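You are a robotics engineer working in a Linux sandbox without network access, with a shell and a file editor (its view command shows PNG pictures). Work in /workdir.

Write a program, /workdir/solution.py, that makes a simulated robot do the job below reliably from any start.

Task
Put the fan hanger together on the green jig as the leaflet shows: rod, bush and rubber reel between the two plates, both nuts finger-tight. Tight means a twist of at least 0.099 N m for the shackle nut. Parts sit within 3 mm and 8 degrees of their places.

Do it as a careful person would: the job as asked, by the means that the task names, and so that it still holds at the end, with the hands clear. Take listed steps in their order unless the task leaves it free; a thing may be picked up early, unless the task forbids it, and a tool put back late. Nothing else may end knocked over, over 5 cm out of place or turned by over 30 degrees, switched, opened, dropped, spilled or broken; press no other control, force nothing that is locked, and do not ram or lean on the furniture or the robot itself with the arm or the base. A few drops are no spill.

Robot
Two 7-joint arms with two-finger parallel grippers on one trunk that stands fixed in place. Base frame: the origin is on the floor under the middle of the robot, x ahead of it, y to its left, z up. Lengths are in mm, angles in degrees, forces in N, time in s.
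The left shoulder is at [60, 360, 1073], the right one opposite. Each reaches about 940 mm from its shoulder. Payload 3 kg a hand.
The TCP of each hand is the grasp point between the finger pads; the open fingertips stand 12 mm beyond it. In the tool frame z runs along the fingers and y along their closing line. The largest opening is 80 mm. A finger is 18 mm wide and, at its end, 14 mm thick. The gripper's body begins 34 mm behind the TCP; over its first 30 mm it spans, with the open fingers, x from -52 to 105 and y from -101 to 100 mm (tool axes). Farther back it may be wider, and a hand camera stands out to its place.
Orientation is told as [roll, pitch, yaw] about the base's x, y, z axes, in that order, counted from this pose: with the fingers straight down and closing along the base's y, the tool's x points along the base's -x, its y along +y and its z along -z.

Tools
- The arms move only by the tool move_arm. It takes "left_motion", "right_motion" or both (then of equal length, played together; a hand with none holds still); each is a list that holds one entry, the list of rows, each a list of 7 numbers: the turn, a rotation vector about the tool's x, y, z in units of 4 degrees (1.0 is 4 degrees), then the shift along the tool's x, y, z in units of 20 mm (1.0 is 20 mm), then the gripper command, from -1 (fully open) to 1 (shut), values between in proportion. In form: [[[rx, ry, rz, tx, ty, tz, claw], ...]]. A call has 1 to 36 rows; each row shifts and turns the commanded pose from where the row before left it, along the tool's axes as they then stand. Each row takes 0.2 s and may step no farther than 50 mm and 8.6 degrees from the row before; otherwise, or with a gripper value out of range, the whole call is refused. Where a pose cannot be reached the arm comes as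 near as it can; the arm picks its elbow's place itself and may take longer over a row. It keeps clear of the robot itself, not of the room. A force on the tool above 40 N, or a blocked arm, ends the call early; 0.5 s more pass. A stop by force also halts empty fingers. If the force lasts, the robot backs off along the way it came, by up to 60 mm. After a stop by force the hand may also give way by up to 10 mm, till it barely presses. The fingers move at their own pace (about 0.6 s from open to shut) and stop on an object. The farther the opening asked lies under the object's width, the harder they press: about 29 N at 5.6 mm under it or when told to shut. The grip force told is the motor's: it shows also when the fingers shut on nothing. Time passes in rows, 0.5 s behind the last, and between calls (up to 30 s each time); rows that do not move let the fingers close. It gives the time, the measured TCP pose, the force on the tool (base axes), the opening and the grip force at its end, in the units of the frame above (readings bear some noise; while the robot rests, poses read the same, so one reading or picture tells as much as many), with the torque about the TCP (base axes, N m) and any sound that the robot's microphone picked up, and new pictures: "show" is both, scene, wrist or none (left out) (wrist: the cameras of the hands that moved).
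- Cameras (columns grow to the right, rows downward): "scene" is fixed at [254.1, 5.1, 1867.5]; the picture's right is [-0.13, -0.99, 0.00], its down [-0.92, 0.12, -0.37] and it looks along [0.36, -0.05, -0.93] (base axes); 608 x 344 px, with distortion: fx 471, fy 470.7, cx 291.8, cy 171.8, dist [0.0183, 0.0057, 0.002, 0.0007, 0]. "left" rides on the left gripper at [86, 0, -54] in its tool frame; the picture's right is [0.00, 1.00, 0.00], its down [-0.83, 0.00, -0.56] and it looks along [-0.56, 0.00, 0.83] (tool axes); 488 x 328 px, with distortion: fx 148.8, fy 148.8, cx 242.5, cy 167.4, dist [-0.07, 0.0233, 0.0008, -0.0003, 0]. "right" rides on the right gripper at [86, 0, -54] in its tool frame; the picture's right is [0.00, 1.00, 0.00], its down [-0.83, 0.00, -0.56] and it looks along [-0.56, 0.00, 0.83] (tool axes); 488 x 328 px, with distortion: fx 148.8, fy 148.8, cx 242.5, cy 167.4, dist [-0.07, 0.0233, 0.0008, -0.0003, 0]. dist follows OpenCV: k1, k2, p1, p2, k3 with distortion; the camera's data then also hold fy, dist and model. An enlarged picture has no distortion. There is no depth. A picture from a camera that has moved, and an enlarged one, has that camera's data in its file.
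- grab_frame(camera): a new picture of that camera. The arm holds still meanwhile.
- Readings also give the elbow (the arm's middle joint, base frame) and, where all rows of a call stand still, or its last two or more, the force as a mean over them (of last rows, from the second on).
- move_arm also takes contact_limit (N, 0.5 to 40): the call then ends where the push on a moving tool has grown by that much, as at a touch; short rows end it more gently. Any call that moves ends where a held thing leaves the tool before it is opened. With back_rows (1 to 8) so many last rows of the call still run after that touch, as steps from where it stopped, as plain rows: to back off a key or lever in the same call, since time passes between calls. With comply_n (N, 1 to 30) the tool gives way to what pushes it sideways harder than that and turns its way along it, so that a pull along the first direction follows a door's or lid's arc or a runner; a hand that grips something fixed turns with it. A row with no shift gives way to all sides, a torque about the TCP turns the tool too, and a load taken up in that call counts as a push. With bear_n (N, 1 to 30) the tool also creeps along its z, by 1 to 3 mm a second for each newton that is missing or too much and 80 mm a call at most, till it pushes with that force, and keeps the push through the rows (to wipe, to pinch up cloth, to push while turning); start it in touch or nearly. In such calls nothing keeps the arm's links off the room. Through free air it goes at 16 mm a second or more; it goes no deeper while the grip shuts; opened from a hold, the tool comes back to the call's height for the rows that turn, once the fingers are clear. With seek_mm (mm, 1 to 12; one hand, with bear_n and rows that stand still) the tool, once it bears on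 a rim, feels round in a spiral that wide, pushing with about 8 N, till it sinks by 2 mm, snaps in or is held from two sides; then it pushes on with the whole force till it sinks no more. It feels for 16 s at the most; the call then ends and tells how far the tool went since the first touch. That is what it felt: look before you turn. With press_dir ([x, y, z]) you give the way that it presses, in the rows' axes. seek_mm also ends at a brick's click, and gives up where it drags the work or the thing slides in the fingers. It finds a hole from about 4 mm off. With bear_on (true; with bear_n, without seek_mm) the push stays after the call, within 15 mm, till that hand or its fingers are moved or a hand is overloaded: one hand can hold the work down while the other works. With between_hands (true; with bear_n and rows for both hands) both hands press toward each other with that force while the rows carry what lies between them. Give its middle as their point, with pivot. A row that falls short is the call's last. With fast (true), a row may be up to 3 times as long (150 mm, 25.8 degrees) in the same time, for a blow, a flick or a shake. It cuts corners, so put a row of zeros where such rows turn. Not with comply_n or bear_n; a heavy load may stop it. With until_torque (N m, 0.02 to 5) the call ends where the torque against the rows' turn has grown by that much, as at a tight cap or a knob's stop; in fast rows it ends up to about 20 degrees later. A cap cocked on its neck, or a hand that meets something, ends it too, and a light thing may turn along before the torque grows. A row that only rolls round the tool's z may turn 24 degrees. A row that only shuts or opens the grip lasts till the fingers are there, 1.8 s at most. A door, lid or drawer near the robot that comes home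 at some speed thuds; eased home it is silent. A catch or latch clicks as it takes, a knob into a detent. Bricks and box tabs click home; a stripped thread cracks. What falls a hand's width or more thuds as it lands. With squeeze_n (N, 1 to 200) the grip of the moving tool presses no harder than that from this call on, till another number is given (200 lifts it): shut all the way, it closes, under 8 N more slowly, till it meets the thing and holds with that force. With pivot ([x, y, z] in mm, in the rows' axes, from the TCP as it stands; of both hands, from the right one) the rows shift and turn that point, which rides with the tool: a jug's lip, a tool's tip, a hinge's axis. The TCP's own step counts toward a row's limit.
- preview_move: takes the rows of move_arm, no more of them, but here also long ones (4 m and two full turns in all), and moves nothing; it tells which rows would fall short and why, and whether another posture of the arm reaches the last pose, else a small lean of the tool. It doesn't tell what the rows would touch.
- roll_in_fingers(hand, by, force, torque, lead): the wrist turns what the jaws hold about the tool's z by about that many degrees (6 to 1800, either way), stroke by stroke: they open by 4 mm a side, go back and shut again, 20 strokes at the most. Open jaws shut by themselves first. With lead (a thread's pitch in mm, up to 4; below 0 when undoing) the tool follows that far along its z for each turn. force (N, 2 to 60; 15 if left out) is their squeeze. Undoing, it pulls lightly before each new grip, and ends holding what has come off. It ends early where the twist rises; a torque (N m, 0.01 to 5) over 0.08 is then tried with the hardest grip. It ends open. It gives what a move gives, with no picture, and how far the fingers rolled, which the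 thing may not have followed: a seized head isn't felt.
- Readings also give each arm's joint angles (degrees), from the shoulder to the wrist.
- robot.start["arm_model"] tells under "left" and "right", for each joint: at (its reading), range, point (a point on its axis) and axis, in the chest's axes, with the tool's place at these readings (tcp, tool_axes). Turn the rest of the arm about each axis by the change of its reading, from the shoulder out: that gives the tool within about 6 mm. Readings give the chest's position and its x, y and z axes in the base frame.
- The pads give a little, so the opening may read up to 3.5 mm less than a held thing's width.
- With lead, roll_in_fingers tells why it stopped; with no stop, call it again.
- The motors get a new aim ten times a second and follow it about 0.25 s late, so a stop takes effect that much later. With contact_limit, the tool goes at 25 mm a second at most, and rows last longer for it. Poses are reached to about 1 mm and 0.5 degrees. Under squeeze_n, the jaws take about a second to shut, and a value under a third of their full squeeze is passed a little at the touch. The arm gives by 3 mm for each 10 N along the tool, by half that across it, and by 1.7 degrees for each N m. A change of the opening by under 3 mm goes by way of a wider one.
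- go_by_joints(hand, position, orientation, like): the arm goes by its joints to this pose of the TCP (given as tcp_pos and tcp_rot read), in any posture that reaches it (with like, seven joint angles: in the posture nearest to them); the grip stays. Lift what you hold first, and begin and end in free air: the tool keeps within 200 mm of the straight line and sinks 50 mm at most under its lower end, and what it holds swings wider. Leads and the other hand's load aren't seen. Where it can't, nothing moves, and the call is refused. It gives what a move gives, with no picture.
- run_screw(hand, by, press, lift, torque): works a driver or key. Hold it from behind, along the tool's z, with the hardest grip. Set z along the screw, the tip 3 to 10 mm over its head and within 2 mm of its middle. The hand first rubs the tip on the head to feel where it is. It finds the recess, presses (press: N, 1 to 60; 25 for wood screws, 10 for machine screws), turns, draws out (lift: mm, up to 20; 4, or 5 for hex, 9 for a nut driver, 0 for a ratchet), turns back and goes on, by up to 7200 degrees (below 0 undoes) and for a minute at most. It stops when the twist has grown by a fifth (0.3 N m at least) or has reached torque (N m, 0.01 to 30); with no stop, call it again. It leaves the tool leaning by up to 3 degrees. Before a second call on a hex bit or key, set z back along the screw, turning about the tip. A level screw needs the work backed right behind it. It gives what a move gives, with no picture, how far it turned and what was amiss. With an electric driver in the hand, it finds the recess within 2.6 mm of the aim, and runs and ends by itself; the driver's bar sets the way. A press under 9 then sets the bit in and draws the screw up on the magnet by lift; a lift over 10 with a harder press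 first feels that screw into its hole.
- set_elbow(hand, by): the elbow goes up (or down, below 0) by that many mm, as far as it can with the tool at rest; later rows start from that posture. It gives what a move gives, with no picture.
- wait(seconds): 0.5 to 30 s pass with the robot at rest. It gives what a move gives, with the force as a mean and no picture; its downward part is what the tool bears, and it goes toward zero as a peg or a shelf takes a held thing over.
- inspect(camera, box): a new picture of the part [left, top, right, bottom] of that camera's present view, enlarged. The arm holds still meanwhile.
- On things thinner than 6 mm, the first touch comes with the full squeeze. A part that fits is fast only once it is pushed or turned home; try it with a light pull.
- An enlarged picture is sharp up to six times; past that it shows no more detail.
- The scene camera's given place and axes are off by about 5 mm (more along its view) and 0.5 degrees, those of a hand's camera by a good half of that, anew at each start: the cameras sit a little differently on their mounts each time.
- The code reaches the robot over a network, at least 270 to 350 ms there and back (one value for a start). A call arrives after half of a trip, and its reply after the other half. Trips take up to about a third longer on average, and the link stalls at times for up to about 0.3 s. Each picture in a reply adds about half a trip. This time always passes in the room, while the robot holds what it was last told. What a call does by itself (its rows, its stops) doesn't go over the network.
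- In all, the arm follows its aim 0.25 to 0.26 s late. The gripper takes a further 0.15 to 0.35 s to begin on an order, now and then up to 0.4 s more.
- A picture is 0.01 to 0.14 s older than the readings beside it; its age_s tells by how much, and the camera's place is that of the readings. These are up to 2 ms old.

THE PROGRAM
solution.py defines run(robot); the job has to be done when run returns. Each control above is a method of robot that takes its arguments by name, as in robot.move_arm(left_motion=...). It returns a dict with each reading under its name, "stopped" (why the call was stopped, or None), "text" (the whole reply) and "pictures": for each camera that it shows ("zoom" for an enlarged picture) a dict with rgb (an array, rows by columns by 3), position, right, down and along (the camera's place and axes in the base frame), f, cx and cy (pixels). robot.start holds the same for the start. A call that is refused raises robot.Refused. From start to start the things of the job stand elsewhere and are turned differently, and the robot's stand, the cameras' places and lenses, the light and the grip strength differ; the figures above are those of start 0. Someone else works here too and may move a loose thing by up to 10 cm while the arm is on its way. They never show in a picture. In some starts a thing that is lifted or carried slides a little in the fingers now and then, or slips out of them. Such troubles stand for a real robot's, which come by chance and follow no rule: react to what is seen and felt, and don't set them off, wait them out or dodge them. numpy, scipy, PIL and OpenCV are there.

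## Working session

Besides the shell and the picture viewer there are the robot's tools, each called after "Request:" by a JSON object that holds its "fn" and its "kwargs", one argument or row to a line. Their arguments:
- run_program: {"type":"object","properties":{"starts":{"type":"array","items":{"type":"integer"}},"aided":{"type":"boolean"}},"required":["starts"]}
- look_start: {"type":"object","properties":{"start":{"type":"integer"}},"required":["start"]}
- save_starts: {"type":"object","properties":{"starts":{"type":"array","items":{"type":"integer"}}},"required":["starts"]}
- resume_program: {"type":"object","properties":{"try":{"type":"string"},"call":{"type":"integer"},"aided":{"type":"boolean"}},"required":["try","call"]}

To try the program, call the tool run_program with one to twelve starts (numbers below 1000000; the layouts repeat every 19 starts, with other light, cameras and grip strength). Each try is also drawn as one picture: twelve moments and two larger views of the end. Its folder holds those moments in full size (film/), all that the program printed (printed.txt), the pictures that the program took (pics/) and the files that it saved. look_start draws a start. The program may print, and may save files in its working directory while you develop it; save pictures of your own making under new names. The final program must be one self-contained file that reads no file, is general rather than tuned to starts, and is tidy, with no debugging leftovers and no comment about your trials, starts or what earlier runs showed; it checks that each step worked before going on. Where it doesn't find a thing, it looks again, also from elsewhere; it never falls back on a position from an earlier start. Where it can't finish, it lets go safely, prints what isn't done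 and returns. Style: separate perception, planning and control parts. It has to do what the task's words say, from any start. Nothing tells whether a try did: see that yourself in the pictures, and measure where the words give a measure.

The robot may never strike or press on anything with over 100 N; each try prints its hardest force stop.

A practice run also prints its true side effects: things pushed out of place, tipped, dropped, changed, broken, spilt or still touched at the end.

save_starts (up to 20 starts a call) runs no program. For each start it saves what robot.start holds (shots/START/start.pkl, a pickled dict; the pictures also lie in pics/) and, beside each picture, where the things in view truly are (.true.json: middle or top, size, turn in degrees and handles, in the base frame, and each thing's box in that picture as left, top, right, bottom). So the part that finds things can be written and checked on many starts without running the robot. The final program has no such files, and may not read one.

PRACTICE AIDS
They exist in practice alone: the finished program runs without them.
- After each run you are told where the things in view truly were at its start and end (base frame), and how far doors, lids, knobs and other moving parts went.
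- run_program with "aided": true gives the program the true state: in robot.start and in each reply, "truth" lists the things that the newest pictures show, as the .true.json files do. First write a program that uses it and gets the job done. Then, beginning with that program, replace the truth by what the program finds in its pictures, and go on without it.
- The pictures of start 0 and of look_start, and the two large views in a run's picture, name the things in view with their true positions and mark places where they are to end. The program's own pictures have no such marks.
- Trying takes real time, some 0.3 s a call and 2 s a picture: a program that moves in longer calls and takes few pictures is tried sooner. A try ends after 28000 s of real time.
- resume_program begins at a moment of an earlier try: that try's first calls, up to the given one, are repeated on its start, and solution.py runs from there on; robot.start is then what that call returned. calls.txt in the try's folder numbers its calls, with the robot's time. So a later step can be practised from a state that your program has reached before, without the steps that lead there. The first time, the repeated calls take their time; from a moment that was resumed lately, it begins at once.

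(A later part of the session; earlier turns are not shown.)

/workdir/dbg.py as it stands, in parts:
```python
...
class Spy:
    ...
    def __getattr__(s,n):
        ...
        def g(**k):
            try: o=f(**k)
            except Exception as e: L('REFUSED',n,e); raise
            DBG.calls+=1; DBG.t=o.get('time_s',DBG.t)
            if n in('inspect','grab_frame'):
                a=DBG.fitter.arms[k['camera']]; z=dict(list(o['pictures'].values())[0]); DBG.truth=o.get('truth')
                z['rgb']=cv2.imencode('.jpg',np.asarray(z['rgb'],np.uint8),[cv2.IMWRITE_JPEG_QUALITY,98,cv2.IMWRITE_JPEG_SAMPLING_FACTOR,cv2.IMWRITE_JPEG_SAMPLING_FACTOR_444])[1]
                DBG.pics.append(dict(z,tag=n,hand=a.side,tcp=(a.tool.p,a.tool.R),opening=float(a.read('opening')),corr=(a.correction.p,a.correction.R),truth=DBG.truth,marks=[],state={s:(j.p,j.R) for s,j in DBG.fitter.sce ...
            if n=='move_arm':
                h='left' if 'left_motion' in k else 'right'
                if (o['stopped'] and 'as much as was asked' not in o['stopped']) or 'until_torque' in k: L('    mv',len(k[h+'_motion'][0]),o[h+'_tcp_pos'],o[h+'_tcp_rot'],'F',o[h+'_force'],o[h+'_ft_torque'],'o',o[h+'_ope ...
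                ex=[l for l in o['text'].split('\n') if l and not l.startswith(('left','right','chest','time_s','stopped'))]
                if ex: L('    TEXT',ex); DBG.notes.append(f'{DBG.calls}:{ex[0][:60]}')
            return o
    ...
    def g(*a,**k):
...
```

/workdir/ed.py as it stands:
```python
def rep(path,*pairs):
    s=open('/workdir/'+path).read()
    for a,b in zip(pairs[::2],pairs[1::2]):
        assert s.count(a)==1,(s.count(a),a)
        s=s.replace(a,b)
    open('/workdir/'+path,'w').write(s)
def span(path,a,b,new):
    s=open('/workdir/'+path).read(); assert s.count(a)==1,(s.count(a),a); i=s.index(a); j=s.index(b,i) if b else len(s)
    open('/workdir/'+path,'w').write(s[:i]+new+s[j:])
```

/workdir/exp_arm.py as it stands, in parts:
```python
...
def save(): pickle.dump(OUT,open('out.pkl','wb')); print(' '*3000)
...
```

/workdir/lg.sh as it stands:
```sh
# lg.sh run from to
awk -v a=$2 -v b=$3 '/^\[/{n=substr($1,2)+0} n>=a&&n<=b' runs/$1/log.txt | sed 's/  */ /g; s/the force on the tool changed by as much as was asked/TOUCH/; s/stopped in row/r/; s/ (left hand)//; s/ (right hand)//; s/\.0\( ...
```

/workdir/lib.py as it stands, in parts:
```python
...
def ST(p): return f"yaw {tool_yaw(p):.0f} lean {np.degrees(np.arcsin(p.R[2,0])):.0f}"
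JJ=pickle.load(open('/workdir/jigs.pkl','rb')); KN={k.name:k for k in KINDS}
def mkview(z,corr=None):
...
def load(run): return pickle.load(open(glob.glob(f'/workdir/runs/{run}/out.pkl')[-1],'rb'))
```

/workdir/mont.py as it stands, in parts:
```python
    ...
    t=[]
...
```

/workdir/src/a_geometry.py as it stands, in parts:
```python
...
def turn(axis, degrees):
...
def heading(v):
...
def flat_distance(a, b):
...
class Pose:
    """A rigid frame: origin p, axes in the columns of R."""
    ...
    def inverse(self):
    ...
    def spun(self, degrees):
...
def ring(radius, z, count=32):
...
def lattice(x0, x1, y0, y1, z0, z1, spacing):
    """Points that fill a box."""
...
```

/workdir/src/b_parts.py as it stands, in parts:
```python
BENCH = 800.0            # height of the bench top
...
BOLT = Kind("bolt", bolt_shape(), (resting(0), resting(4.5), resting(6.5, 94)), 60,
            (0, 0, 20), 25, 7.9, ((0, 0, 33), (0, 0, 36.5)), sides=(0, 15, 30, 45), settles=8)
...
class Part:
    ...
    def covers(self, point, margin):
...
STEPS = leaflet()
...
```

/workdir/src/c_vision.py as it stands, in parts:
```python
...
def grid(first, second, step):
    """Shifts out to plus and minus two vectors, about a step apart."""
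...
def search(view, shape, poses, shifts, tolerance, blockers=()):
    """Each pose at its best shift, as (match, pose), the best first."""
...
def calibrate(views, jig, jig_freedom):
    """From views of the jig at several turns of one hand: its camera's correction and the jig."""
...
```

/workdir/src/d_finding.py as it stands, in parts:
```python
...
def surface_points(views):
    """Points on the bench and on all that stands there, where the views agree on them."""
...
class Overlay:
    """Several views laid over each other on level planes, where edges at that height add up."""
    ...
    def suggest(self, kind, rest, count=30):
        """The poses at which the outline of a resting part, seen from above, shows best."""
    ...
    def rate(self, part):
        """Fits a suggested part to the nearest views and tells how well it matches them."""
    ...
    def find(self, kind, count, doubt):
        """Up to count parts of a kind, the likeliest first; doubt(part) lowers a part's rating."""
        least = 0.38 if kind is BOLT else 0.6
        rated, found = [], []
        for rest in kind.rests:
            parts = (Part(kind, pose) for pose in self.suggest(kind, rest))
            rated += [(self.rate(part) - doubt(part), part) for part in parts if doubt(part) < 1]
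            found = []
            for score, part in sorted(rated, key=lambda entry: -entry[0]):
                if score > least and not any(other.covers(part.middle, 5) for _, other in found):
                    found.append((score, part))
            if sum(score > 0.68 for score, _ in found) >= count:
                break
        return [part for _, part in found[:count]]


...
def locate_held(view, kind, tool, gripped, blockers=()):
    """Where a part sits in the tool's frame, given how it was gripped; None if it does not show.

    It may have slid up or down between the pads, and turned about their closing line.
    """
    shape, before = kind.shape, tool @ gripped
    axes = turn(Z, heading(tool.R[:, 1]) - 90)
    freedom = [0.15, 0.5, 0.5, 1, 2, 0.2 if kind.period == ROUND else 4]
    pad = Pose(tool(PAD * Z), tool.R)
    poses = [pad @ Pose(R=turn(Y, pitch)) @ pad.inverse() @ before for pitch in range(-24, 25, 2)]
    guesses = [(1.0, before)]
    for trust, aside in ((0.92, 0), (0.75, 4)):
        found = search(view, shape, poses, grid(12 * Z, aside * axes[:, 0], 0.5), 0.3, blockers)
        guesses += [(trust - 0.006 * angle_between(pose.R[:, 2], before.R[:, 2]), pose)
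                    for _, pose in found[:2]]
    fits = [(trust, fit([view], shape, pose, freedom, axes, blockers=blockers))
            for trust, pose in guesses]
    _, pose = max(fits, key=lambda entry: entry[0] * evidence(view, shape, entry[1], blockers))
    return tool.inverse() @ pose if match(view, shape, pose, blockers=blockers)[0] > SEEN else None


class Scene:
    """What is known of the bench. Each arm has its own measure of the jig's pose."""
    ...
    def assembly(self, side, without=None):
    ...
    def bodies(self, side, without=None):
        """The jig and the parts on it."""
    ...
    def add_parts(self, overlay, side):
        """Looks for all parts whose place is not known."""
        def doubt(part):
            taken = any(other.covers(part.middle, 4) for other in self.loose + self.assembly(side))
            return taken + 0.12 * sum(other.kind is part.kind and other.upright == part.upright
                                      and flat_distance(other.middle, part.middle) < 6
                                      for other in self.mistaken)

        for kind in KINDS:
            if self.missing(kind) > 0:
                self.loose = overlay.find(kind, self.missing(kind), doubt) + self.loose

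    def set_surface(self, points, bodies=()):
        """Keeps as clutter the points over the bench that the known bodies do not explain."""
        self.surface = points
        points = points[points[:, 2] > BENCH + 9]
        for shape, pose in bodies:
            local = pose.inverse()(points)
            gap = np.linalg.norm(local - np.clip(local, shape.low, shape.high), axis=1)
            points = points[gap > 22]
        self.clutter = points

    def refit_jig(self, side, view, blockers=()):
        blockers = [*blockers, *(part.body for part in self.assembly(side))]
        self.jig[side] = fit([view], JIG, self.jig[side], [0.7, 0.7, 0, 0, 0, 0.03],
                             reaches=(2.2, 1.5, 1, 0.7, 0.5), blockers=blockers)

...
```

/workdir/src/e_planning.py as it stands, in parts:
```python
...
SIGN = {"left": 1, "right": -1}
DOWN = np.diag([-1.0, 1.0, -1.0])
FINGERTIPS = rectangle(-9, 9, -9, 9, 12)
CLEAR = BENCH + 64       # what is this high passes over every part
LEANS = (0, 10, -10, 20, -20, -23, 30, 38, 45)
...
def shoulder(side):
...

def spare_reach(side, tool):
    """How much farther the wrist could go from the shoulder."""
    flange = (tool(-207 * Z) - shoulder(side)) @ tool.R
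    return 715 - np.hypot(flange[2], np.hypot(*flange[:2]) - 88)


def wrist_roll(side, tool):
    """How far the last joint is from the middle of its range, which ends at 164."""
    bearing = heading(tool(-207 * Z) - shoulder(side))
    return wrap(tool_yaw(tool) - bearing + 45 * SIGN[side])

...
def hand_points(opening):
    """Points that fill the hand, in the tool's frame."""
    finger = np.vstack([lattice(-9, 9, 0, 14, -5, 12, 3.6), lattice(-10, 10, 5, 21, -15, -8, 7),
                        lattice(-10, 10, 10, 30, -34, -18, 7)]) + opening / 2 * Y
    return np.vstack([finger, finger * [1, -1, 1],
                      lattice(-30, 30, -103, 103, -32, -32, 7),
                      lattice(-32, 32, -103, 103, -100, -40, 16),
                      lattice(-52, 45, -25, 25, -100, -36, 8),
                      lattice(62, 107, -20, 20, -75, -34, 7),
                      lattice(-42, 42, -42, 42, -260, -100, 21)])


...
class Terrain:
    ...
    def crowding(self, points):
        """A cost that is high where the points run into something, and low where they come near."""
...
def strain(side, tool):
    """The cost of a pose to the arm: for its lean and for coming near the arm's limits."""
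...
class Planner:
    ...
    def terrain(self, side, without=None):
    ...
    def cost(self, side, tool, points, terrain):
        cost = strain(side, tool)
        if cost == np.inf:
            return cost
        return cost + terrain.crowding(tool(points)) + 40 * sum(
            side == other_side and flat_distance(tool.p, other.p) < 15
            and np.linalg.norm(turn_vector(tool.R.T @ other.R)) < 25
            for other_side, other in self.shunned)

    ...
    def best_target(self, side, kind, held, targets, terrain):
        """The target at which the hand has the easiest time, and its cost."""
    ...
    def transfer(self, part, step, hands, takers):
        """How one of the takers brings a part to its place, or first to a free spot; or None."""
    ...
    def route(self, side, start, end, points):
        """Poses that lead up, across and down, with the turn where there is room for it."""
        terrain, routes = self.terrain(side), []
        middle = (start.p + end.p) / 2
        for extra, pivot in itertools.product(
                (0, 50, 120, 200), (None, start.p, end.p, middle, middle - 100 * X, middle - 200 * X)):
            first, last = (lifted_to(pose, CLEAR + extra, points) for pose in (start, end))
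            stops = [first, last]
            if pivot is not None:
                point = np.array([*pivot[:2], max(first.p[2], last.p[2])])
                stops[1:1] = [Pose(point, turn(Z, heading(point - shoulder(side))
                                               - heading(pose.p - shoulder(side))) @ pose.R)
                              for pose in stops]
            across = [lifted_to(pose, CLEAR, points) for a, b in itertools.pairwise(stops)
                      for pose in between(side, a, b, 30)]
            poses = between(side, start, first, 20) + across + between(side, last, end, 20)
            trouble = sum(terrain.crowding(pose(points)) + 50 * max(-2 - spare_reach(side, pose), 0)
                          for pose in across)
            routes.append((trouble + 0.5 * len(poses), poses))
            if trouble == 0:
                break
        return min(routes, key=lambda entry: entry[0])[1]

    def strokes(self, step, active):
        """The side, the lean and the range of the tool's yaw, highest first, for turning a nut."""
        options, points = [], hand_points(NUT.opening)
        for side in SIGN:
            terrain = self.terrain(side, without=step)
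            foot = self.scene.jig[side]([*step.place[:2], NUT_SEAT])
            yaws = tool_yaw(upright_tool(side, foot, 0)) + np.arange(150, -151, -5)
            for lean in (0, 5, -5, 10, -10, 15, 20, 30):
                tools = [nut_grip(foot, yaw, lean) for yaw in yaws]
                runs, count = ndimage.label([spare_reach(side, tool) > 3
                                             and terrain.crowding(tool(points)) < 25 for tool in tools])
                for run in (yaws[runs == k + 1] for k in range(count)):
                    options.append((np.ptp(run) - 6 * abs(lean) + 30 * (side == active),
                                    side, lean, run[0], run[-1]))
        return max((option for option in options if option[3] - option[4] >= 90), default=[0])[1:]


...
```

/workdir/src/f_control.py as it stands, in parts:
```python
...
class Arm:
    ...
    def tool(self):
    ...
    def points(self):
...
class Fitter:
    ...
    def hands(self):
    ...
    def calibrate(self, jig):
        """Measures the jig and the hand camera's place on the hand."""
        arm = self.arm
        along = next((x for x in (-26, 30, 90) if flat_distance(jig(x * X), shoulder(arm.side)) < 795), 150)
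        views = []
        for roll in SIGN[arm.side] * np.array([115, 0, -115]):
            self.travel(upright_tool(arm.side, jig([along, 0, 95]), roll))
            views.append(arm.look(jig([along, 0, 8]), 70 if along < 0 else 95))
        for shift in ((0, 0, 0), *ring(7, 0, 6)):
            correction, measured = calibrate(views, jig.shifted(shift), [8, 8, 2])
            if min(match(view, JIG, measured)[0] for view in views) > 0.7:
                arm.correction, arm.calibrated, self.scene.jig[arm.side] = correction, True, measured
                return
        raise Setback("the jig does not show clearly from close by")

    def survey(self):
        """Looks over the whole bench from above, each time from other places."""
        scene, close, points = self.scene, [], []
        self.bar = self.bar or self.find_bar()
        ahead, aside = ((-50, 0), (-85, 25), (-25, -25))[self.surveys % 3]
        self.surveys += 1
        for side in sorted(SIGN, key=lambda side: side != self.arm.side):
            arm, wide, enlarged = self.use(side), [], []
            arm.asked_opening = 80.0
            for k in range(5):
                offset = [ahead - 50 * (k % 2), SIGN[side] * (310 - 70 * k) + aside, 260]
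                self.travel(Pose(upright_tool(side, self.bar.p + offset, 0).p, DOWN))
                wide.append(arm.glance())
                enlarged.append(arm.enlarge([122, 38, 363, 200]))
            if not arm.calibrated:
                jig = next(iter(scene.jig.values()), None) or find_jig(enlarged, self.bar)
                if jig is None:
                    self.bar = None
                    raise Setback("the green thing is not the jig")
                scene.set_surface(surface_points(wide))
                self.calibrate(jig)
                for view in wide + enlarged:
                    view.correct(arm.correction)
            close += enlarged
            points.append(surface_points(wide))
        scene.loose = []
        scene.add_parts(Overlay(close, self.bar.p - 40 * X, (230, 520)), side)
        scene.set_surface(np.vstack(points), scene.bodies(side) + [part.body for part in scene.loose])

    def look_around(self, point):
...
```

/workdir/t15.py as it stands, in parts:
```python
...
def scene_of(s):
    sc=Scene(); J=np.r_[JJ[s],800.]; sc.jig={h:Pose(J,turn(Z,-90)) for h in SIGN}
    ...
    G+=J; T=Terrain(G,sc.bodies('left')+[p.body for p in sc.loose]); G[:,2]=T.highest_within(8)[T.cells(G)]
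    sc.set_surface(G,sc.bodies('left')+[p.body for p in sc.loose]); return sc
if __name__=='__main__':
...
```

```bash
cd /workdir && python3 -c "
from lib import *
for s in range(19):
    J=Pose([*JJ[s],800],turn(Z,-90))
    print(s,JJ[s],[(h,[round(flat_distance(J(x*X),shoulder(h))) for x in (-26,30,90,150)]) for h in SIGN])
"; for s in 0 2 7 9 4 14; do echo $s; grep calibrate runs/017_start$s/log.txt; done
```

```text
0 [740. 148.] [('left', [705, 722, 744, 770]), ('right', [865, 831, 798, 768])]
1 [590.  -2.] [('left', [628, 659, 697, 737]), ('right', [654, 623, 594, 569])]
2 [690.  48.] [('left', [692, 717, 747, 781]), ('right', [765, 735, 706, 681])]
3 [640.  48.] [('left', [647, 673, 706, 742]), ('right', [724, 692, 661, 635])]
4 [790. -52.] [('left', [826, 853, 886, 921]), ('right', [803, 781, 762, 747])]
5 [790.  48.] [('left', [784, 806, 833, 864]), ('right', [849, 822, 796, 774])]
6 [690.  -2.] [('left', [714, 742, 775, 812]), ('right', [738, 710, 685, 663])]
7 [690.  -2.] [('left', [714, 742, 775, 812]), ('right', [738, 710, 685, 663])]
8 [790.  48.] [('left', [784, 806, 833, 864]), ('right', [849, 822, 796, 774])]
9 [640.  -2.] [('left', [670, 700, 735, 774]), ('right', [696, 666, 639, 616])]
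10 [740.  -2.] [('left', [758, 785, 817, 851]), ('right', [781, 755, 731, 711])]
11 [790.  98.] [('left', [767, 786, 810, 838]), ('right', [876, 846, 818, 792])]
12 [740. -52.] [('left', [782, 811, 845, 882]), ('right', [758, 735, 714, 698])]
13 [690.  98.] [('left', [673, 694, 722, 753]), ('right', [794, 762, 730, 701])]
14 [790.  98.] [('left', [767, 786, 810, 838]), ('right', [876, 846, 818, 792])]
15 [640.  48.] [('left', [647, 673, 706, 742]), ('right', [724, 692, 661, 635])]
16 [740.  48.] [('left', [738, 761, 790, 822]), ('right', [807, 778, 751, 727])]
17 [640.  48.] [('left', [647, 673, 706, 742]), ('right', [724, 692, 661, 635])]
18 [640. 148.] [('left', [609, 628, 654, 684]), ('right', [788, 752, 715, 682])]
0
[22 41s p12] calibrate [-0.89 -1.11 8.78][-0.7 0.1 0.1] [740.09 148.17 800. ][0. 0. -90.] [0.95, 0.95, 0.95]
[44 92s p25] calibrate [0.06 -2.64 -4.55][-0.5 -0.1 -0.1] [739.39 148.3 800. ][0. 0. -90.] [0.95, 0.94, 0.93]
2
[22 39s p12] calibrate [2.88 -0.75 0.98][-0.3 -0. -0.1] [689.95 47.91 800. ][0. 0. -90.] [0.95, 0.96, 0.95]
[44 90s p25] calibrate [-2.39 2.88 2.22][-0.2 -0. 0.2] [690.32 48.33 800. ][0. 0. -90.3] [0.94, 0.93, 0.95]
7
[22 41s p12] calibrate [0.17 -0.43 -6.08][-0.3 0.2 -0. ] [690.07 -1.92 800. ][0. 0. -89.8] [0.95, 0.95, 0.96]
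[44 92s p25] calibrate [-0.65 -2.88 4.34][-0.1 -0.1 -0.2] [690.22 -1.5 800. ][0. 0. -90.] [0.95, 0.92, 0.96]
9
[22 39s p12] calibrate [-0.4 -1.36 -1.33][0.2 -0. -0. ] [644.41 -5. 800. ][0. 0. -90.] [0.95, 0.27, 0.33]
[22 39s p12] calibrate [-4.06 0.75 -0.57][0.5 0. 0. ] [647.73 -6.79 800. ][0. 0. -90.] [0.95, 0.12, 0.17]
[22 39s p12] calibrate [-0.39 -1.17 -1.37][0.2 -0. -0. ] [644.4 -4.96 800. ][0. 0. -90.] [0.95, 0.27, 0.33]
[22 39s p12] calibrate [4.14 -3.41 -2.11][-0.1 0.1 -0. ] [639.96 -2.23 800. ][0. 0. -90.1] [0.95, 0.95, 0.95]
[44 91s p25] calibrate [1.79 -3.69 -4.73][-0.1 0.1 0.1] [640.41 -1.65 800. ][0. 0. -90.2] [0.94, 0.95, 0.96]
4
[22 43s p12] calibrate [1.33 0.33 -1.78][-0.3 0.2 0.3] [791.51 -54.08 800. ][0. 0. -90.6] [0.91, 0.93, 0.86]
[44 98s p25] calibrate [-1.52 1.97 1.29][0. -0.2 0. ] [790.71 -51.63 800. ][0. 0. -90.2] [0.96, 0.94, 0.94]
14
[22 42s p12] calibrate [1.3 -1.31 1.76][0.2 -0.2 0.1] [789.93 98.61 800. ][0. 0. -90.2] [0.9, 0.93, 0.94]
[44 95s p25] calibrate [-3.34 -1.74 0.95][-0.2 -0. 0. ] [789.77 98.63 800. ][0. 0. -90.1] [0.95, 0.94, 0.94]
```

```bash
cd /workdir && cp -r src old/src_017 && python3 - <<'E'
from ed import *
rep('src/e_planning.py',
'''def spare_reach(side, tool):
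    """How much farther the wrist could go from the shoulder."""
    flange = (tool(-207 * Z) - shoulder(side)) @ tool.R
    return 715 - np.hypot(flange[2], np.hypot(*flange[:2]) - 88)


def wrist_roll(side, tool):
    """How far the last joint is from the middle of its range, which ends at 164."""
    bearing = heading(tool(-207 * Z) - shoulder(side))
''','''def wrist(side, tool):
    """The middle of the wrist, which stands off the tool's axis toward the shoulder, along its x."""
    return (tool @ Pose(FLANGE)).spun(heading(tool.inverse()(shoulder(side)))) @ Pose(88 * X)


def spare_reach(side, tool):
    """How much farther the wrist could go from the shoulder."""
    return 715 - np.linalg.norm(wrist(side, tool).p - shoulder(side))


def wrist_roll(side, tool):
    """How far the last joint is from the middle of its range, which ends at 164."""
    bearing = heading(tool(FLANGE) - shoulder(side))
''',
'''CLEAR = BENCH + 64 ''','''FLANGE = -207 * Z
WRIST = np.vstack([ring(72, y, 16)[:, [0, 2, 1]] for y in np.linspace(-130, 58, 9)])     # the left one
CLEAR = BENCH + 64 ''',
'''lattice(-42, 42, -42, 42, -260, -100, 21)])
''','''lattice(-42, 42, -42, 42, -290, -100, 21)])


def arm_points(side, tool, points):
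    """Where the hand's points and those of the wrist are."""
    return np.vstack([tool(points), wrist(side, tool)(WRIST * [1, SIGN[side], 1])])
''',
'''return cost + terrain.crowding(tool(points)) + 40 * sum(''','''return cost + terrain.crowding(arm_points(side, tool, points)) + 40 * sum(''',
'''            trouble = sum(terrain.crowding(pose(points)) + 50 * max(-2 - spare_reach(side, pose), 0)
                          for pose in across)''','''            trouble = sum(terrain.crowding(arm_points(side, pose, points))
                          + 50 * max(-2 - spare_reach(side, pose), 0) for pose in across)''',
'''                runs, count = ndimage.label([spare_reach(side, tool) > 3
                                             and terrain.crowding(tool(points)) < 25 for tool in tools])''',
'''                runs, count = ndimage.label([terrain.crowding(arm_points(side, tool, points)) < 25
                                             and spare_reach(side, tool) > 3 for tool in tools])''')
rep('src/f_control.py','''        along = next((x for x in (-26, 30, 90) if flat_distance(jig(x * X), shoulder(arm.side)) < 795), 150)
''','''        along = min((-26, 30, 90, 150),
                    key=lambda x: x + 8 * max(flat_distance(jig(x * X), shoulder(arm.side)) - 795, 0))
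''')
E
sh lg.sh 017_start0 100 200 | grep -v "feel\|grip\|held" | cut -c1-170 | head -40; (python3 t15.py 0 2 4 6 8 10 12 14 16 18 > /tmp/a.txt &  python3 t15.py 1 3 5 7 9 11 13 15 17 > /tmp/b.txt; wait; cat /tmp/a.txt /tmp/b.txt)
```

```text
[102 223s p43] fitted lower plate [-26.36 -0.29 12.73][-0.1 -0.1 -179.9] d [-0. -0.31 0.03] [0.88] truth-est [0.2 -0.2 -0.2] yaw -90.0 tilt 0
[102 223s p43] STEP bush
[102 223s p43] plan 1.0s bush left direct cost 15 [674.1 -103.8 815. ] yaw -83 lean 0
[104 228s p44] locate bush [675.35 -102.86 800. ][-0. 0. 93.2] moved [1.27 0.96 -0. ] [0.76] truth-est [-0.4 -1.1 -0.5] yaw -116.0 tilt 0
[104 228s p44] plan 0.7s bush left direct cost 12 [675.4 -102.9 815. ] yaw -87 lean 0
[107 234s p45] locate bush [675.59 -102.66 800.34][-0. 0. 93.2] moved [0.24 0.2 0.34] [0.76] truth-est [-0.6 -1.3 -0.8] yaw -116.0 tilt 0
[112 245s p45] hover [740.6 199.8 881.9] yaw -75 lean 0 o 10.9
[114 245s p47] jig [740.21 148.15 800. ][0. 0. -90.]
[114 245s p47] fitted outer bolt [-51.98 0.04 7.59][-0.1 0. 179.5] d [-0.12 -0.04 -0. ] [0.8] truth-est [-0.2 -0.1 0.3] yaw -31.0 tilt 0
[118 255s p48] let go, mouth [740.83 200.99 815.76]
[121 259s p49] fitted bush [-52.23 0.9 16.1 ][ 0.1 -0. -165. ] d [-0.25 0.87 0.4 ] [0.73] truth-est [-0.2 -0.4 -0.6] yaw -95.0 tilt 0
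[121 259s p49] STEP reel
[121 259s p49] plan 1.0s reel left direct cost 41 [795.5 -131.9 815.8] yaw -210 lean 45
[123 268s p50] locate reel [798.93 -133.19 800. ][-0. 0. -30.1] moved [0.99 0.1 -0. ] [0.7] truth-est [0.1 0.2 -0.5] yaw -105.0 tilt 0
[123 268s p50] plan 0.8s reel left direct cost 38 [796.5 -131.8 815.8] yaw -210 lean 45
[126 273s p51] locate reel [798.92 -133.14 799.98][-0. 0. -30.1] moved [-0.01 0.04 -0.02] [0.7] truth-est [0.1 0.1 -0.5] yaw -105.0 tilt 0
[128 278s p51] mv 8 [800.7, -132.7, 830.8] [0.2, 45.8, 149.8] F [0, -1, 0] [0.03, -0.02, -0.01] o 51.5 r 8: the arm was blocked (forearm on something outside)
[128 278s p51] TEXT ['the left forearm leant on something, up to 41 N', 'hardest press of base, trunk or arm so far: 40 N', 'stops so far: 1']
[128 278s p51] SETBACK r 8: the arm was blocked (forearm on something outside); the commanded pose is now the measured one
[129 280s p51] TEXT ['the left forearm leant on something, up to 7 N', 'hardest press of base, trunk or arm so far: 40 N', 'stops so far: 1']
[129 280s p51] LOOK AROUND [809.09 -137.12 926.33]
[130 288s p51] TEXT ['hardest press of base, trunk or arm so far: 40 N', 'stops so far: 1']
[131 289s p51] TEXT ['hardest press of base, trunk or arm so far: 40 N', 'stops so far: 1']
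[132 290s p51] TEXT ['hardest press of base, trunk or arm so far: 40 N', 'stops so far: 1']
[133 294s p51] TEXT ['hardest press of base, trunk or arm so far: 40 N', 'stops so far: 1']
[135 297s p52] TEXT ['hardest press of base, trunk or arm so far: 40 N', 'stops so far: 1']
[137 299s p53] TEXT ['hardest press of base, trunk or arm so far: 40 N', 'stops so far: 1']
[138 299s p54] parts 0s 
 reel [798.47 -133.45 800. ][-0. 0. -0.4] 
 nut [599.84 214.15 800. ][-0. -0. 50.9] 
 nut [649.66 192.54 800. ][-0. -0. 3.9] 
 plate [662.18 324.25 816. ][-0. 0. 128.1] 
 rod [599.55 35.71 825.7 ][-0. 0. 97.5]
[138 299s p54] STEP reel
[138 299s p54] plan 1.1s reel right relay [636. -160. 800.] cost 73 [796.1 -132.8 816. ] yaw -195 lean 38
[139 309s p54] TEXT ['hardest press of base, trunk or arm so far: 40 N', 'stops so far: 1']
[140 309s p55] locate reel [798.6 -133.29 800. ][-0. 0. -21.4] moved [0.13 0.17 0. ] [0.69] truth-est [0.4 0.3 -0.5] yaw -105.0 tilt 0
[140 309s p55] plan 1.0s reel right relay [636. -160. 800.] cost 63 [796.7 -132.6 815.9] yaw -201 lean 30
[141 312s p55] TEXT ['hardest press of base, trunk or arm so far: 40 N', 'stops so far: 1']
[142 315s p55] TEXT ['hardest press of base, trunk or arm so far: 40 N', 'stops so far: 1']
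0 8s bolt:L(5) bolt:L(3) plate:L(21) bush:L(15) reel:R45(97) rod:L(7) plate:L(10) nut:L(9) [l 0 300] nut:L(9) [l 0 300]
2 7s bolt:R(3) bolt:R(2) plate:L(23) bush:R(17) reel:R(12) rod:L(7) plate:L(11) nut:L(14) [l 0 300] nut:L(9) [l 0 300]
4 9s bolt:L-23(25) bolt:R(9) plate:L-20(44) bush:R-10(31) reel:R-10(16) rod:R(8) plate:R-20(23) nut:R-10(16) [r -10 130] nut:R(11) [r 0 300]
6 10s bolt:L(4) bolt:L(3) plate:L(21) bush:L(15) reel:R38(39) rod:L(8) plate:L(10) nut:L(9) [l 0 300] nut:L(9) [l 0 300]
8 10s bolt:L(7) bolt:L30(24) plate:L(24) bush:L-20(35) reel:R38(84) rod:R10(20) plate:L(14) nut:L(10) [l 0 300] nut:L(11) [l 0 300]
10 8s bolt:R(4) bolt:R(1) plate:L(24) bush:R(19) reel:R-20(30) rod:R(12) plate:L(13) nut:L(9) [l 0 300] nut:L(9) [l 0 300]
12 7s bolt:R(3) bolt:R(3) plate:L(26) bush:R(16) reel:R(6) rod:R(8) plate:L(14) nut:L(9) [l 0 300] [l 0 300]
14 16s bolt:L(6) bolt:L(2) plate:L(22) bush:L-20(28) reel:R(38)>[-146 -146]0/0 reel:L(8) rod:L(18) plate:L(11) nut:L(9) [l 0 300] nut:L(9) [l 0 300]
16 9s bolt:L(6) bolt:L(4) plate:L(21) bush:L-10(24) reel:R-10(19) rod:L(9) plate:L(11) nut:L(9) [l 0 300] [l 0 300]
18 15s bolt:L(5) bolt:L(3) plate:L(22) bush:L(16) reel:L30(39) rod:L(3) plate:L(11) nut:L(12) [l 0 300] nut:L(9) [l 0 300]
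1 9s bolt:R(3) bolt:R(2) plate:R(23) bush:R(14) reel:R30(28) rod:L(8) plate:L(11) nut:L(9) [l 0 300] nut:L(9) [l 0 300]
3 9s bolt:L(4) bolt:L(2) plate:L(21) bush:L30(72) reel:R(5) rod:L(7) plate:L(10) nut:L(9) [l 0 300] nut:L(9) [l 0 300]
5 9s bolt:R-23(20) bolt:R-20(14) plate:L(25) bush:L-10(26) reel:R-23(38) rod:R10(19) plate:L(14) nut:L(11) [l 0 300] nut:L(11) [l 0 300]
7 14s bolt:R-20(64)>[-78  -6]66/8 bolt:R(2) bolt:L(4) plate:L(21) bush:R(17) reel:R-23(73) rod:L(8) plate:L(10) nut:L(9) [l 0 300] nut:L(9) [l 0 300]
9 10s bolt:R(2) bolt:R(2) plate:L(24) bush:R(16) reel:R(4) rod:L(8) plate:L(11) nut:L(9) [l 0 300] nut:L(9) [l 0 300]
11 10s bolt:L(6) bolt:L(3) plate:L(21) bush:L-20(32) reel:L-10(13) rod:L(18) plate:L(11) nut:L(9) [l 0 300] nut:L(13) [l 0 300]
13 11s bolt:L(5) bolt:L(2) plate:L(22) bush:L(16) reel:L-20(24) rod:L(3) plate:L(11) nut:L(9) [l 0 300] nut:L(9) [l 0 300]
15 16s bolt:R(2) bolt:L(6) plate:L(22) bush:R-10(27) reel:R45(92) rod:L(7) plate:L(10) nut:L(9) [l 0 300] nut:L(9) [l 0 300]
17 13s bolt:R(3) bolt:R(3) plate:L(24) bush:L(16) reel:R(9) rod:L(7) plate:L(11) nut:L(9) [l 0 300] nut:L(9) [l 0 300]
```

View /workdir/runs/017_start0/film.png

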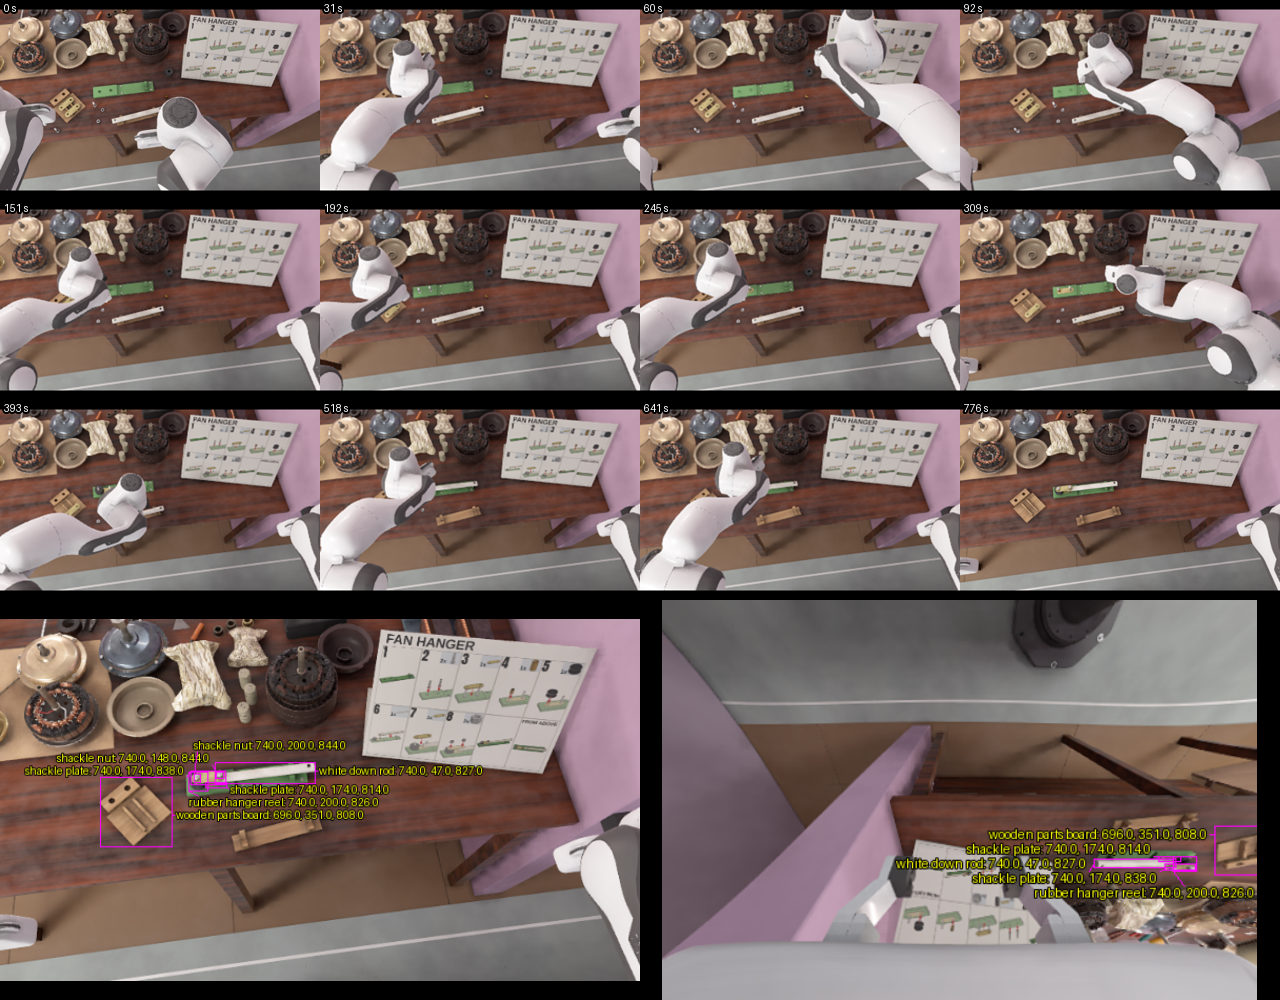

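```bash
cd /workdir && cat >> lib.py <<'E'
def survey_views(o):
    """wide and enlarged views of the first survey, with final corrections"""
    corr={z['hand']:Pose(*z['corr']) for z in o}; jig={h:Pose(*j) for h,j in o[26]['state'].items()}
    for h,k in (('left',10),('right',23)):
        if not corr[h].p.any(): corr[h]=calibrate([mkview(z) for z in o[k:k+3]],jig[h],[8,8,2])[0]
    wide={h:[mkview(z,corr[h]) for z in o[k:k+10:2]] for h,k in (('left',0),('right',13))}
    close=[mkview(z,corr[h]) for h,k in (('left',1),('right',14)) for z in o[k:k+10:2]]
    return wide,close,jig
def real_scene(run):
    o=load(run); wide,close,jig=survey_views(o); f=f'/workdir/runs/{run}/surf.npy'
    if not os.path.exists(f): np.save(f,np.vstack([surface_points(w) for w in wide.values()]))
    sc=Scene(); sc.jig=jig; sc.set_surface(np.load(f),sc.bodies('right')); ov=Overlay(close,jig['left'](58*X)-40*X,(230,520))
    sc.add_parts(ov,'right'); sc.set_surface(np.load(f),sc.bodies('right')+[p.body for p in sc.loose]); return sc,ov
E
cat > t18.py <<'E'
from lib import *
sc,ov=real_scene(sys.argv[1]); pl=Planner(sc); J=sc.jig['left']; k=int(sys.argv[2])
for st in STEPS[:k]:
    sc.loose.remove(next(p for p in sc.loose if p.kind is st.kind)); sc.fitted[st]=Pose(st.place)
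st=STEPS[k]; part=next(p for p in sc.loose if p.kind is st.kind)
bt=Planner.best_transfer
def spy(self,part,hands,tf):
    for h in hands:
        r=bt(self,part,{h:hands[h]},tf)
        if r:
            T=self.terrain(h,part); pts=hand_points(part.kind.opening); c,g=self.best_target(h,part.kind,r.held,r.targets,T); t2=g@r.held.inverse()
            print(h,f'{r.cost:.0f}',*[f'| {t.p.round()} {ST(t)} strain {strain(h,t):.0f} hand {T.crowding(t(pts)):.0f} all {T.crowding(arm_points(h,t,pts)):.0f}' for t in (r.tool,t2)])
    return bt(self,part,hands,tf)
Planner.best_transfer=spy
r=pl.transfer(part,st,{h:Pose(J.p+80*Z if h=='left' else [390,480*SIGN[h],1100],DOWN) for h in SIGN},SIGN); print(r.side,r.direct,r.cost)
E
python3 t18.py 017_start0 4; python3 t18.py 017_start7 4;  python3 t18.py 017_start7 1; grep "plan.*\(reel\|bolt\)" runs/017_start7/log.txt
```

```text
left 44 | [ 796. -133.  816.] yaw -195 lean 38 strain 17 hand 8 all 8 | [741. 203. 832.] yaw 75 lean 38 strain 13 hand 2 all 2
right 79 | [ 796. -132.  816.] yaw -210 lean 45 strain 14 hand 4 all 31 | [737. 200. 832.] yaw -180 lean 45 strain 17 hand 10 all 10
left 42 | [ 796. -133.  816.] yaw -195 lean 38 strain 17 hand 8 all 8 | [ 626. -146.  816.] yaw -140 lean 38 strain 12 hand 0 all 0
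right 55 | [ 796. -133.  816.] yaw -195 lean 30 strain 10 hand 28 all 28 | [ 630. -145.  816.] yaw -20 lean 30 strain 10 hand 0 all 0
left 6 | [ 628. -144.  814.] yaw -15 lean 0 strain 1 hand 0 all 0 | [740. 200. 830.] yaw -90 lean 0 strain 0 hand 2 all 2
right 49 | [ 625. -145.  816.] yaw -165 lean 45 strain 15 hand 1 all 1 | [737. 200. 832.] yaw -180 lean 45 strain 17 hand 10 all 10
left True 44.46407330073195
right 31 | [ 750. -240.  816.] yaw -15 lean -23 strain 8 hand 6 all 6 | [689.  52. 831.] yaw -45 lean -23 strain 8 hand 4 all 4
right 32 | [ 750. -240.  816.] yaw -15 lean -23 strain 8 hand 6 all 6 | [629. -71. 816.] yaw -160 lean -23 strain 8 hand 5 all 5
left 2 | [628. -72. 814.] yaw -0 lean 0 strain 1 hand 0 all 0 | [690.  50. 830.] yaw -90 lean 0 strain 0 hand 0 all 0
right 6 | [628. -72. 814.] yaw 15 lean 0 strain 1 hand 0 all 0 | [690.  51. 830.] yaw 90 lean 0 strain 0 hand 0 all 0
right True 30.71847495697829
left 4 | [600. 284. 837.] yaw -46 lean 0 strain 0 hand 0 all 0 | [690.  -2. 844.] yaw -75 lean 0 strain 0 hand 0 all 0
right 22 | [599. 283. 837.] yaw 44 lean -20 strain 7 hand 0 all 0 | [690.  -3. 844.] yaw 75 lean -20 strain 6 hand 0 all 0
left True 3.560874160892132
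[44 92s p25]  plan 3.0s bolt right relay [604. 0. 800.] cost 67 [611.5 55.4 815.3] yaw -17 lean -23
[46 129s p26]  plan 1.8s bolt right relay [604. 0. 800.] cost 66 [611.7 56.8 815.3] yaw -18 lean -23
[59 164s p28]  plan 0.6s bolt right direct cost 1 [604. -0. 837.] yaw 80 lean 0
[61 169s p29]  plan 0.2s bolt right direct cost 1 [603.7 1. 837. ] yaw 73 lean 0
[78 197s p34]  plan 0.6s bolt left direct cost 4 [600.1 284.3 837. ] yaw -46 lean 0
[81 210s p35]  plan 0.3s bolt left direct cost 1 [600.2 284.3 837. ] yaw -49 lean 0
[137 321s p52]  plan 1.0s reel right direct cost 30 [750.6 -240. 815.4] yaw -16 lean -20
[139 328s p53]  plan 0.8s reel right direct cost 28 [750.6 -238.6 815.6] yaw -20 lean -23
```

```bash
cd /workdir && sed -i 's/WRIST = np.vstack(\[ring(72,/WRIST = np.vstack([ring(80,/' src/e_planning.py && cat > t19.py <<'E'
from lib import *
LY=pickle.load(open('layouts.pkl','rb'))
for run in sys.argv[1:]:
    s=int(run.split('start')[1]); o=load(run); wide,close,jig=survey_views(o); ov=Overlay(close,jig['left'](58*X)-40*X,(230,520))
    T=LY[s%19]
    for kind in (BOLT,):
        for i,rest in enumerate(kind.rests):
            r=sorted([(ov.rate(p),p) for p in (Part(kind,q) for q in ov.suggest(kind,rest))],key=lambda e:-e[0])
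            def who(p):
                x=min(T,key=lambda x:flat_distance(x['centre'],p.middle)); return x['name'].split()[-1] if flat_distance(x['centre'],p.middle)<6 else '-'
            print(run,kind.name,i,[(round(float(a),2),who(p)) for a,p in r[:7]])
E
python3 t19.py 017_start{0,2,7} > /tmp/a.txt & python3 t19.py 017_start{9,4,14} > /tmp/b.txt; wait; cat /tmp/a.txt /tmp/b.txt
```

```text
017_start0 bolt 0 [(0.75, 'bolt'), (0.65, 'bolt'), (0.52, 'nut'), (0.41, 'nut'), (0.26, '-'), (0.25, '-'), (0.23, 'bush')]
017_start0 bolt 1 [(0.74, 'bolt'), (0.63, 'bolt'), (0.51, 'nut'), (0.39, 'nut'), (0.31, '-'), (0.3, '-'), (0.23, '-')]
017_start0 bolt 2 [(0.52, '-'), (0.41, '-'), (0.41, '-'), (0.41, '-'), (0.41, '-'), (0.4, '-'), (0.39, '-')]
017_start2 bolt 0 [(0.68, 'bolt'), (0.63, 'bolt'), (0.4, 'nut'), (0.37, 'nut'), (0.28, '-'), (0.22, '-'), (0.21, '-')]
017_start2 bolt 1 [(0.62, 'bolt'), (0.43, 'bolt'), (0.4, 'nut'), (0.37, 'nut'), (0.32, '-'), (0.3, '-'), (0.29, '-')]
017_start2 bolt 2 [(0.43, '-'), (0.41, '-'), (0.41, '-'), (0.38, '-'), (0.37, '-'), (0.36, '-'), (0.36, '-')]
017_start7 bolt 0 [(0.64, 'bolt'), (0.48, 'nut'), (0.42, 'nut'), (0.29, '-'), (0.26, '-'), (0.26, 'bush'), (0.26, '-')]
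017_start7 bolt 1 [(0.63, 'bolt'), (0.48, 'nut'), (0.41, 'nut'), (0.31, '-'), (0.29, '-'), (0.23, '-'), (0.2, '-')]
017_start7 bolt 2 [(0.72, 'bolt'), (0.49, 'bolt'), (0.47, '-'), (0.42, '-'), (0.41, '-'), (0.39, '-'), (0.39, '-')]
017_start9 bolt 0 [(0.67, 'bolt'), (0.54, 'bolt'), (0.5, 'nut'), (0.42, 'nut'), (0.31, '-'), (0.3, 'bush'), (0.27, '-')]
017_start9 bolt 1 [(0.66, 'bolt'), (0.52, 'bolt'), (0.49, 'nut'), (0.42, 'nut'), (0.32, 'bush'), (0.32, '-'), (0.3, '-')]
017_start9 bolt 2 [(0.38, '-'), (0.38, '-'), (0.37, '-'), (0.36, '-'), (0.36, '-'), (0.36, '-'), (0.36, '-')]
017_start4 bolt 0 [(0.65, 'bolt'), (0.5, 'nut'), (0.46, 'bolt'), (0.35, 'nut'), (0.26, '-'), (0.24, '-'), (0.22, '-')]
017_start4 bolt 1 [(0.6, 'bolt'), (0.5, 'nut'), (0.5, 'bolt'), (0.38, 'nut'), (0.27, '-'), (0.27, '-'), (0.25, '-')]
017_start4 bolt 2 [(0.38, '-'), (0.38, '-'), (0.37, '-'), (0.36, '-'), (0.36, '-'), (0.35, '-'), (0.35, '-')]
017_start14 bolt 0 [(0.56, 'bolt'), (0.54, 'bolt'), (0.54, 'nut'), (0.47, 'nut'), (0.32, 'bush'), (0.31, '-'), (0.26, '-')]
017_start14 bolt 1 [(0.54, 'bolt'), (0.54, 'bolt'), (0.54, 'nut'), (0.46, 'nut'), (0.34, 'bush'), (0.32, '-'), (0.3, '-')]
017_start14 bolt 2 [(0.38, '-'), (0.38, '-'), (0.37, '-'), (0.37, '-'), (0.37, '-'), (0.37, '-'), (0.36, '-')]
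```

```bash
cd /workdir && python3 - <<'E'
from ed import *
rep('src/d_finding.py',
'''        least = 0.38 if kind is BOLT else 0.6
        rated, found = [], []
''','''        rated, found = [], []
''',
'''                if score > least and not any(''','''                least = 0.38 if kind is BOLT and part.upright else 0.57
                if score > least and not any(''',
'''            taken = any(other.covers(part.middle, 4) for other in self.loose + self.assembly(side))
''','''            taken = any(other.covers(point, 4) for other in self.loose + self.assembly(side)
                        for point in (part.middle, part.pose.p))
''',
'''    for trust, aside in ((0.92, 0), (0.75, 4)):
        found = search(view, shape, poses, grid(12 * Z, aside * axes[:, 0], 0.5), 0.3, blockers)
''','''    for trust, aside in ((0.92, 0 * X), (0.75, 4 * X), (0.75, 2 * Y)):
        found = search(view, shape, poses, grid(12 * Z, axes @ aside, 0.5), 0.3, blockers)
''')
span('src/d_finding.py','''
    def set_surface(self''','''    def refit_jig''','''        for shape, pose in self.bodies(side) + [part.body for part in self.loose]:
            local = pose.inverse()(self.clutter)
            gap = np.linalg.norm(local - np.clip(local, shape.low, shape.high), axis=1)
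            self.clutter = self.clutter[gap > 22]

    def set_surface(self, points):
        self.surface, self.clutter = points, points[points[:, 2] > BENCH + 9]

''')
rep('src/d_finding.py','''"""Looks for all parts whose place is not known."""''','''"""Looks for all parts whose place is not known; what is found is clutter no more."""''')
rep('src/f_control.py','''        scene.add_parts(Overlay(close, self.bar.p - 40 * X, (230, 520)), side)
        scene.set_surface(np.vstack(points), scene.bodies(side) + [part.body for part in scene.loose])
''','''        scene.set_surface(np.vstack(points))
        scene.add_parts(Overlay(close, self.bar.p - 40 * X, (230, 520)), side)
''')
rep('lib.py',"sc.set_surface(np.load(f),sc.bodies('right'));","sc.set_surface(np.load(f));"," sc.set_surface(np.load(f),sc.bodies('right')+[p.body for p in sc.loose]);","")
rep('t15.py',"sc.set_surface(G,sc.bodies('left')+[p.body for p in sc.loose]); return sc","sc.set_surface(G); sc.missing=lambda k:0; sc.add_parts(None,'left'); return sc")
rep('dbg.py',"not l.startswith(('left','right','chest','time_s','stopped'))","not l.startswith(('left','right','chest','time_s','stopped','hardest','stops so'))")
E
sh mk.sh dbg.py
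```

```text
(no output)
```

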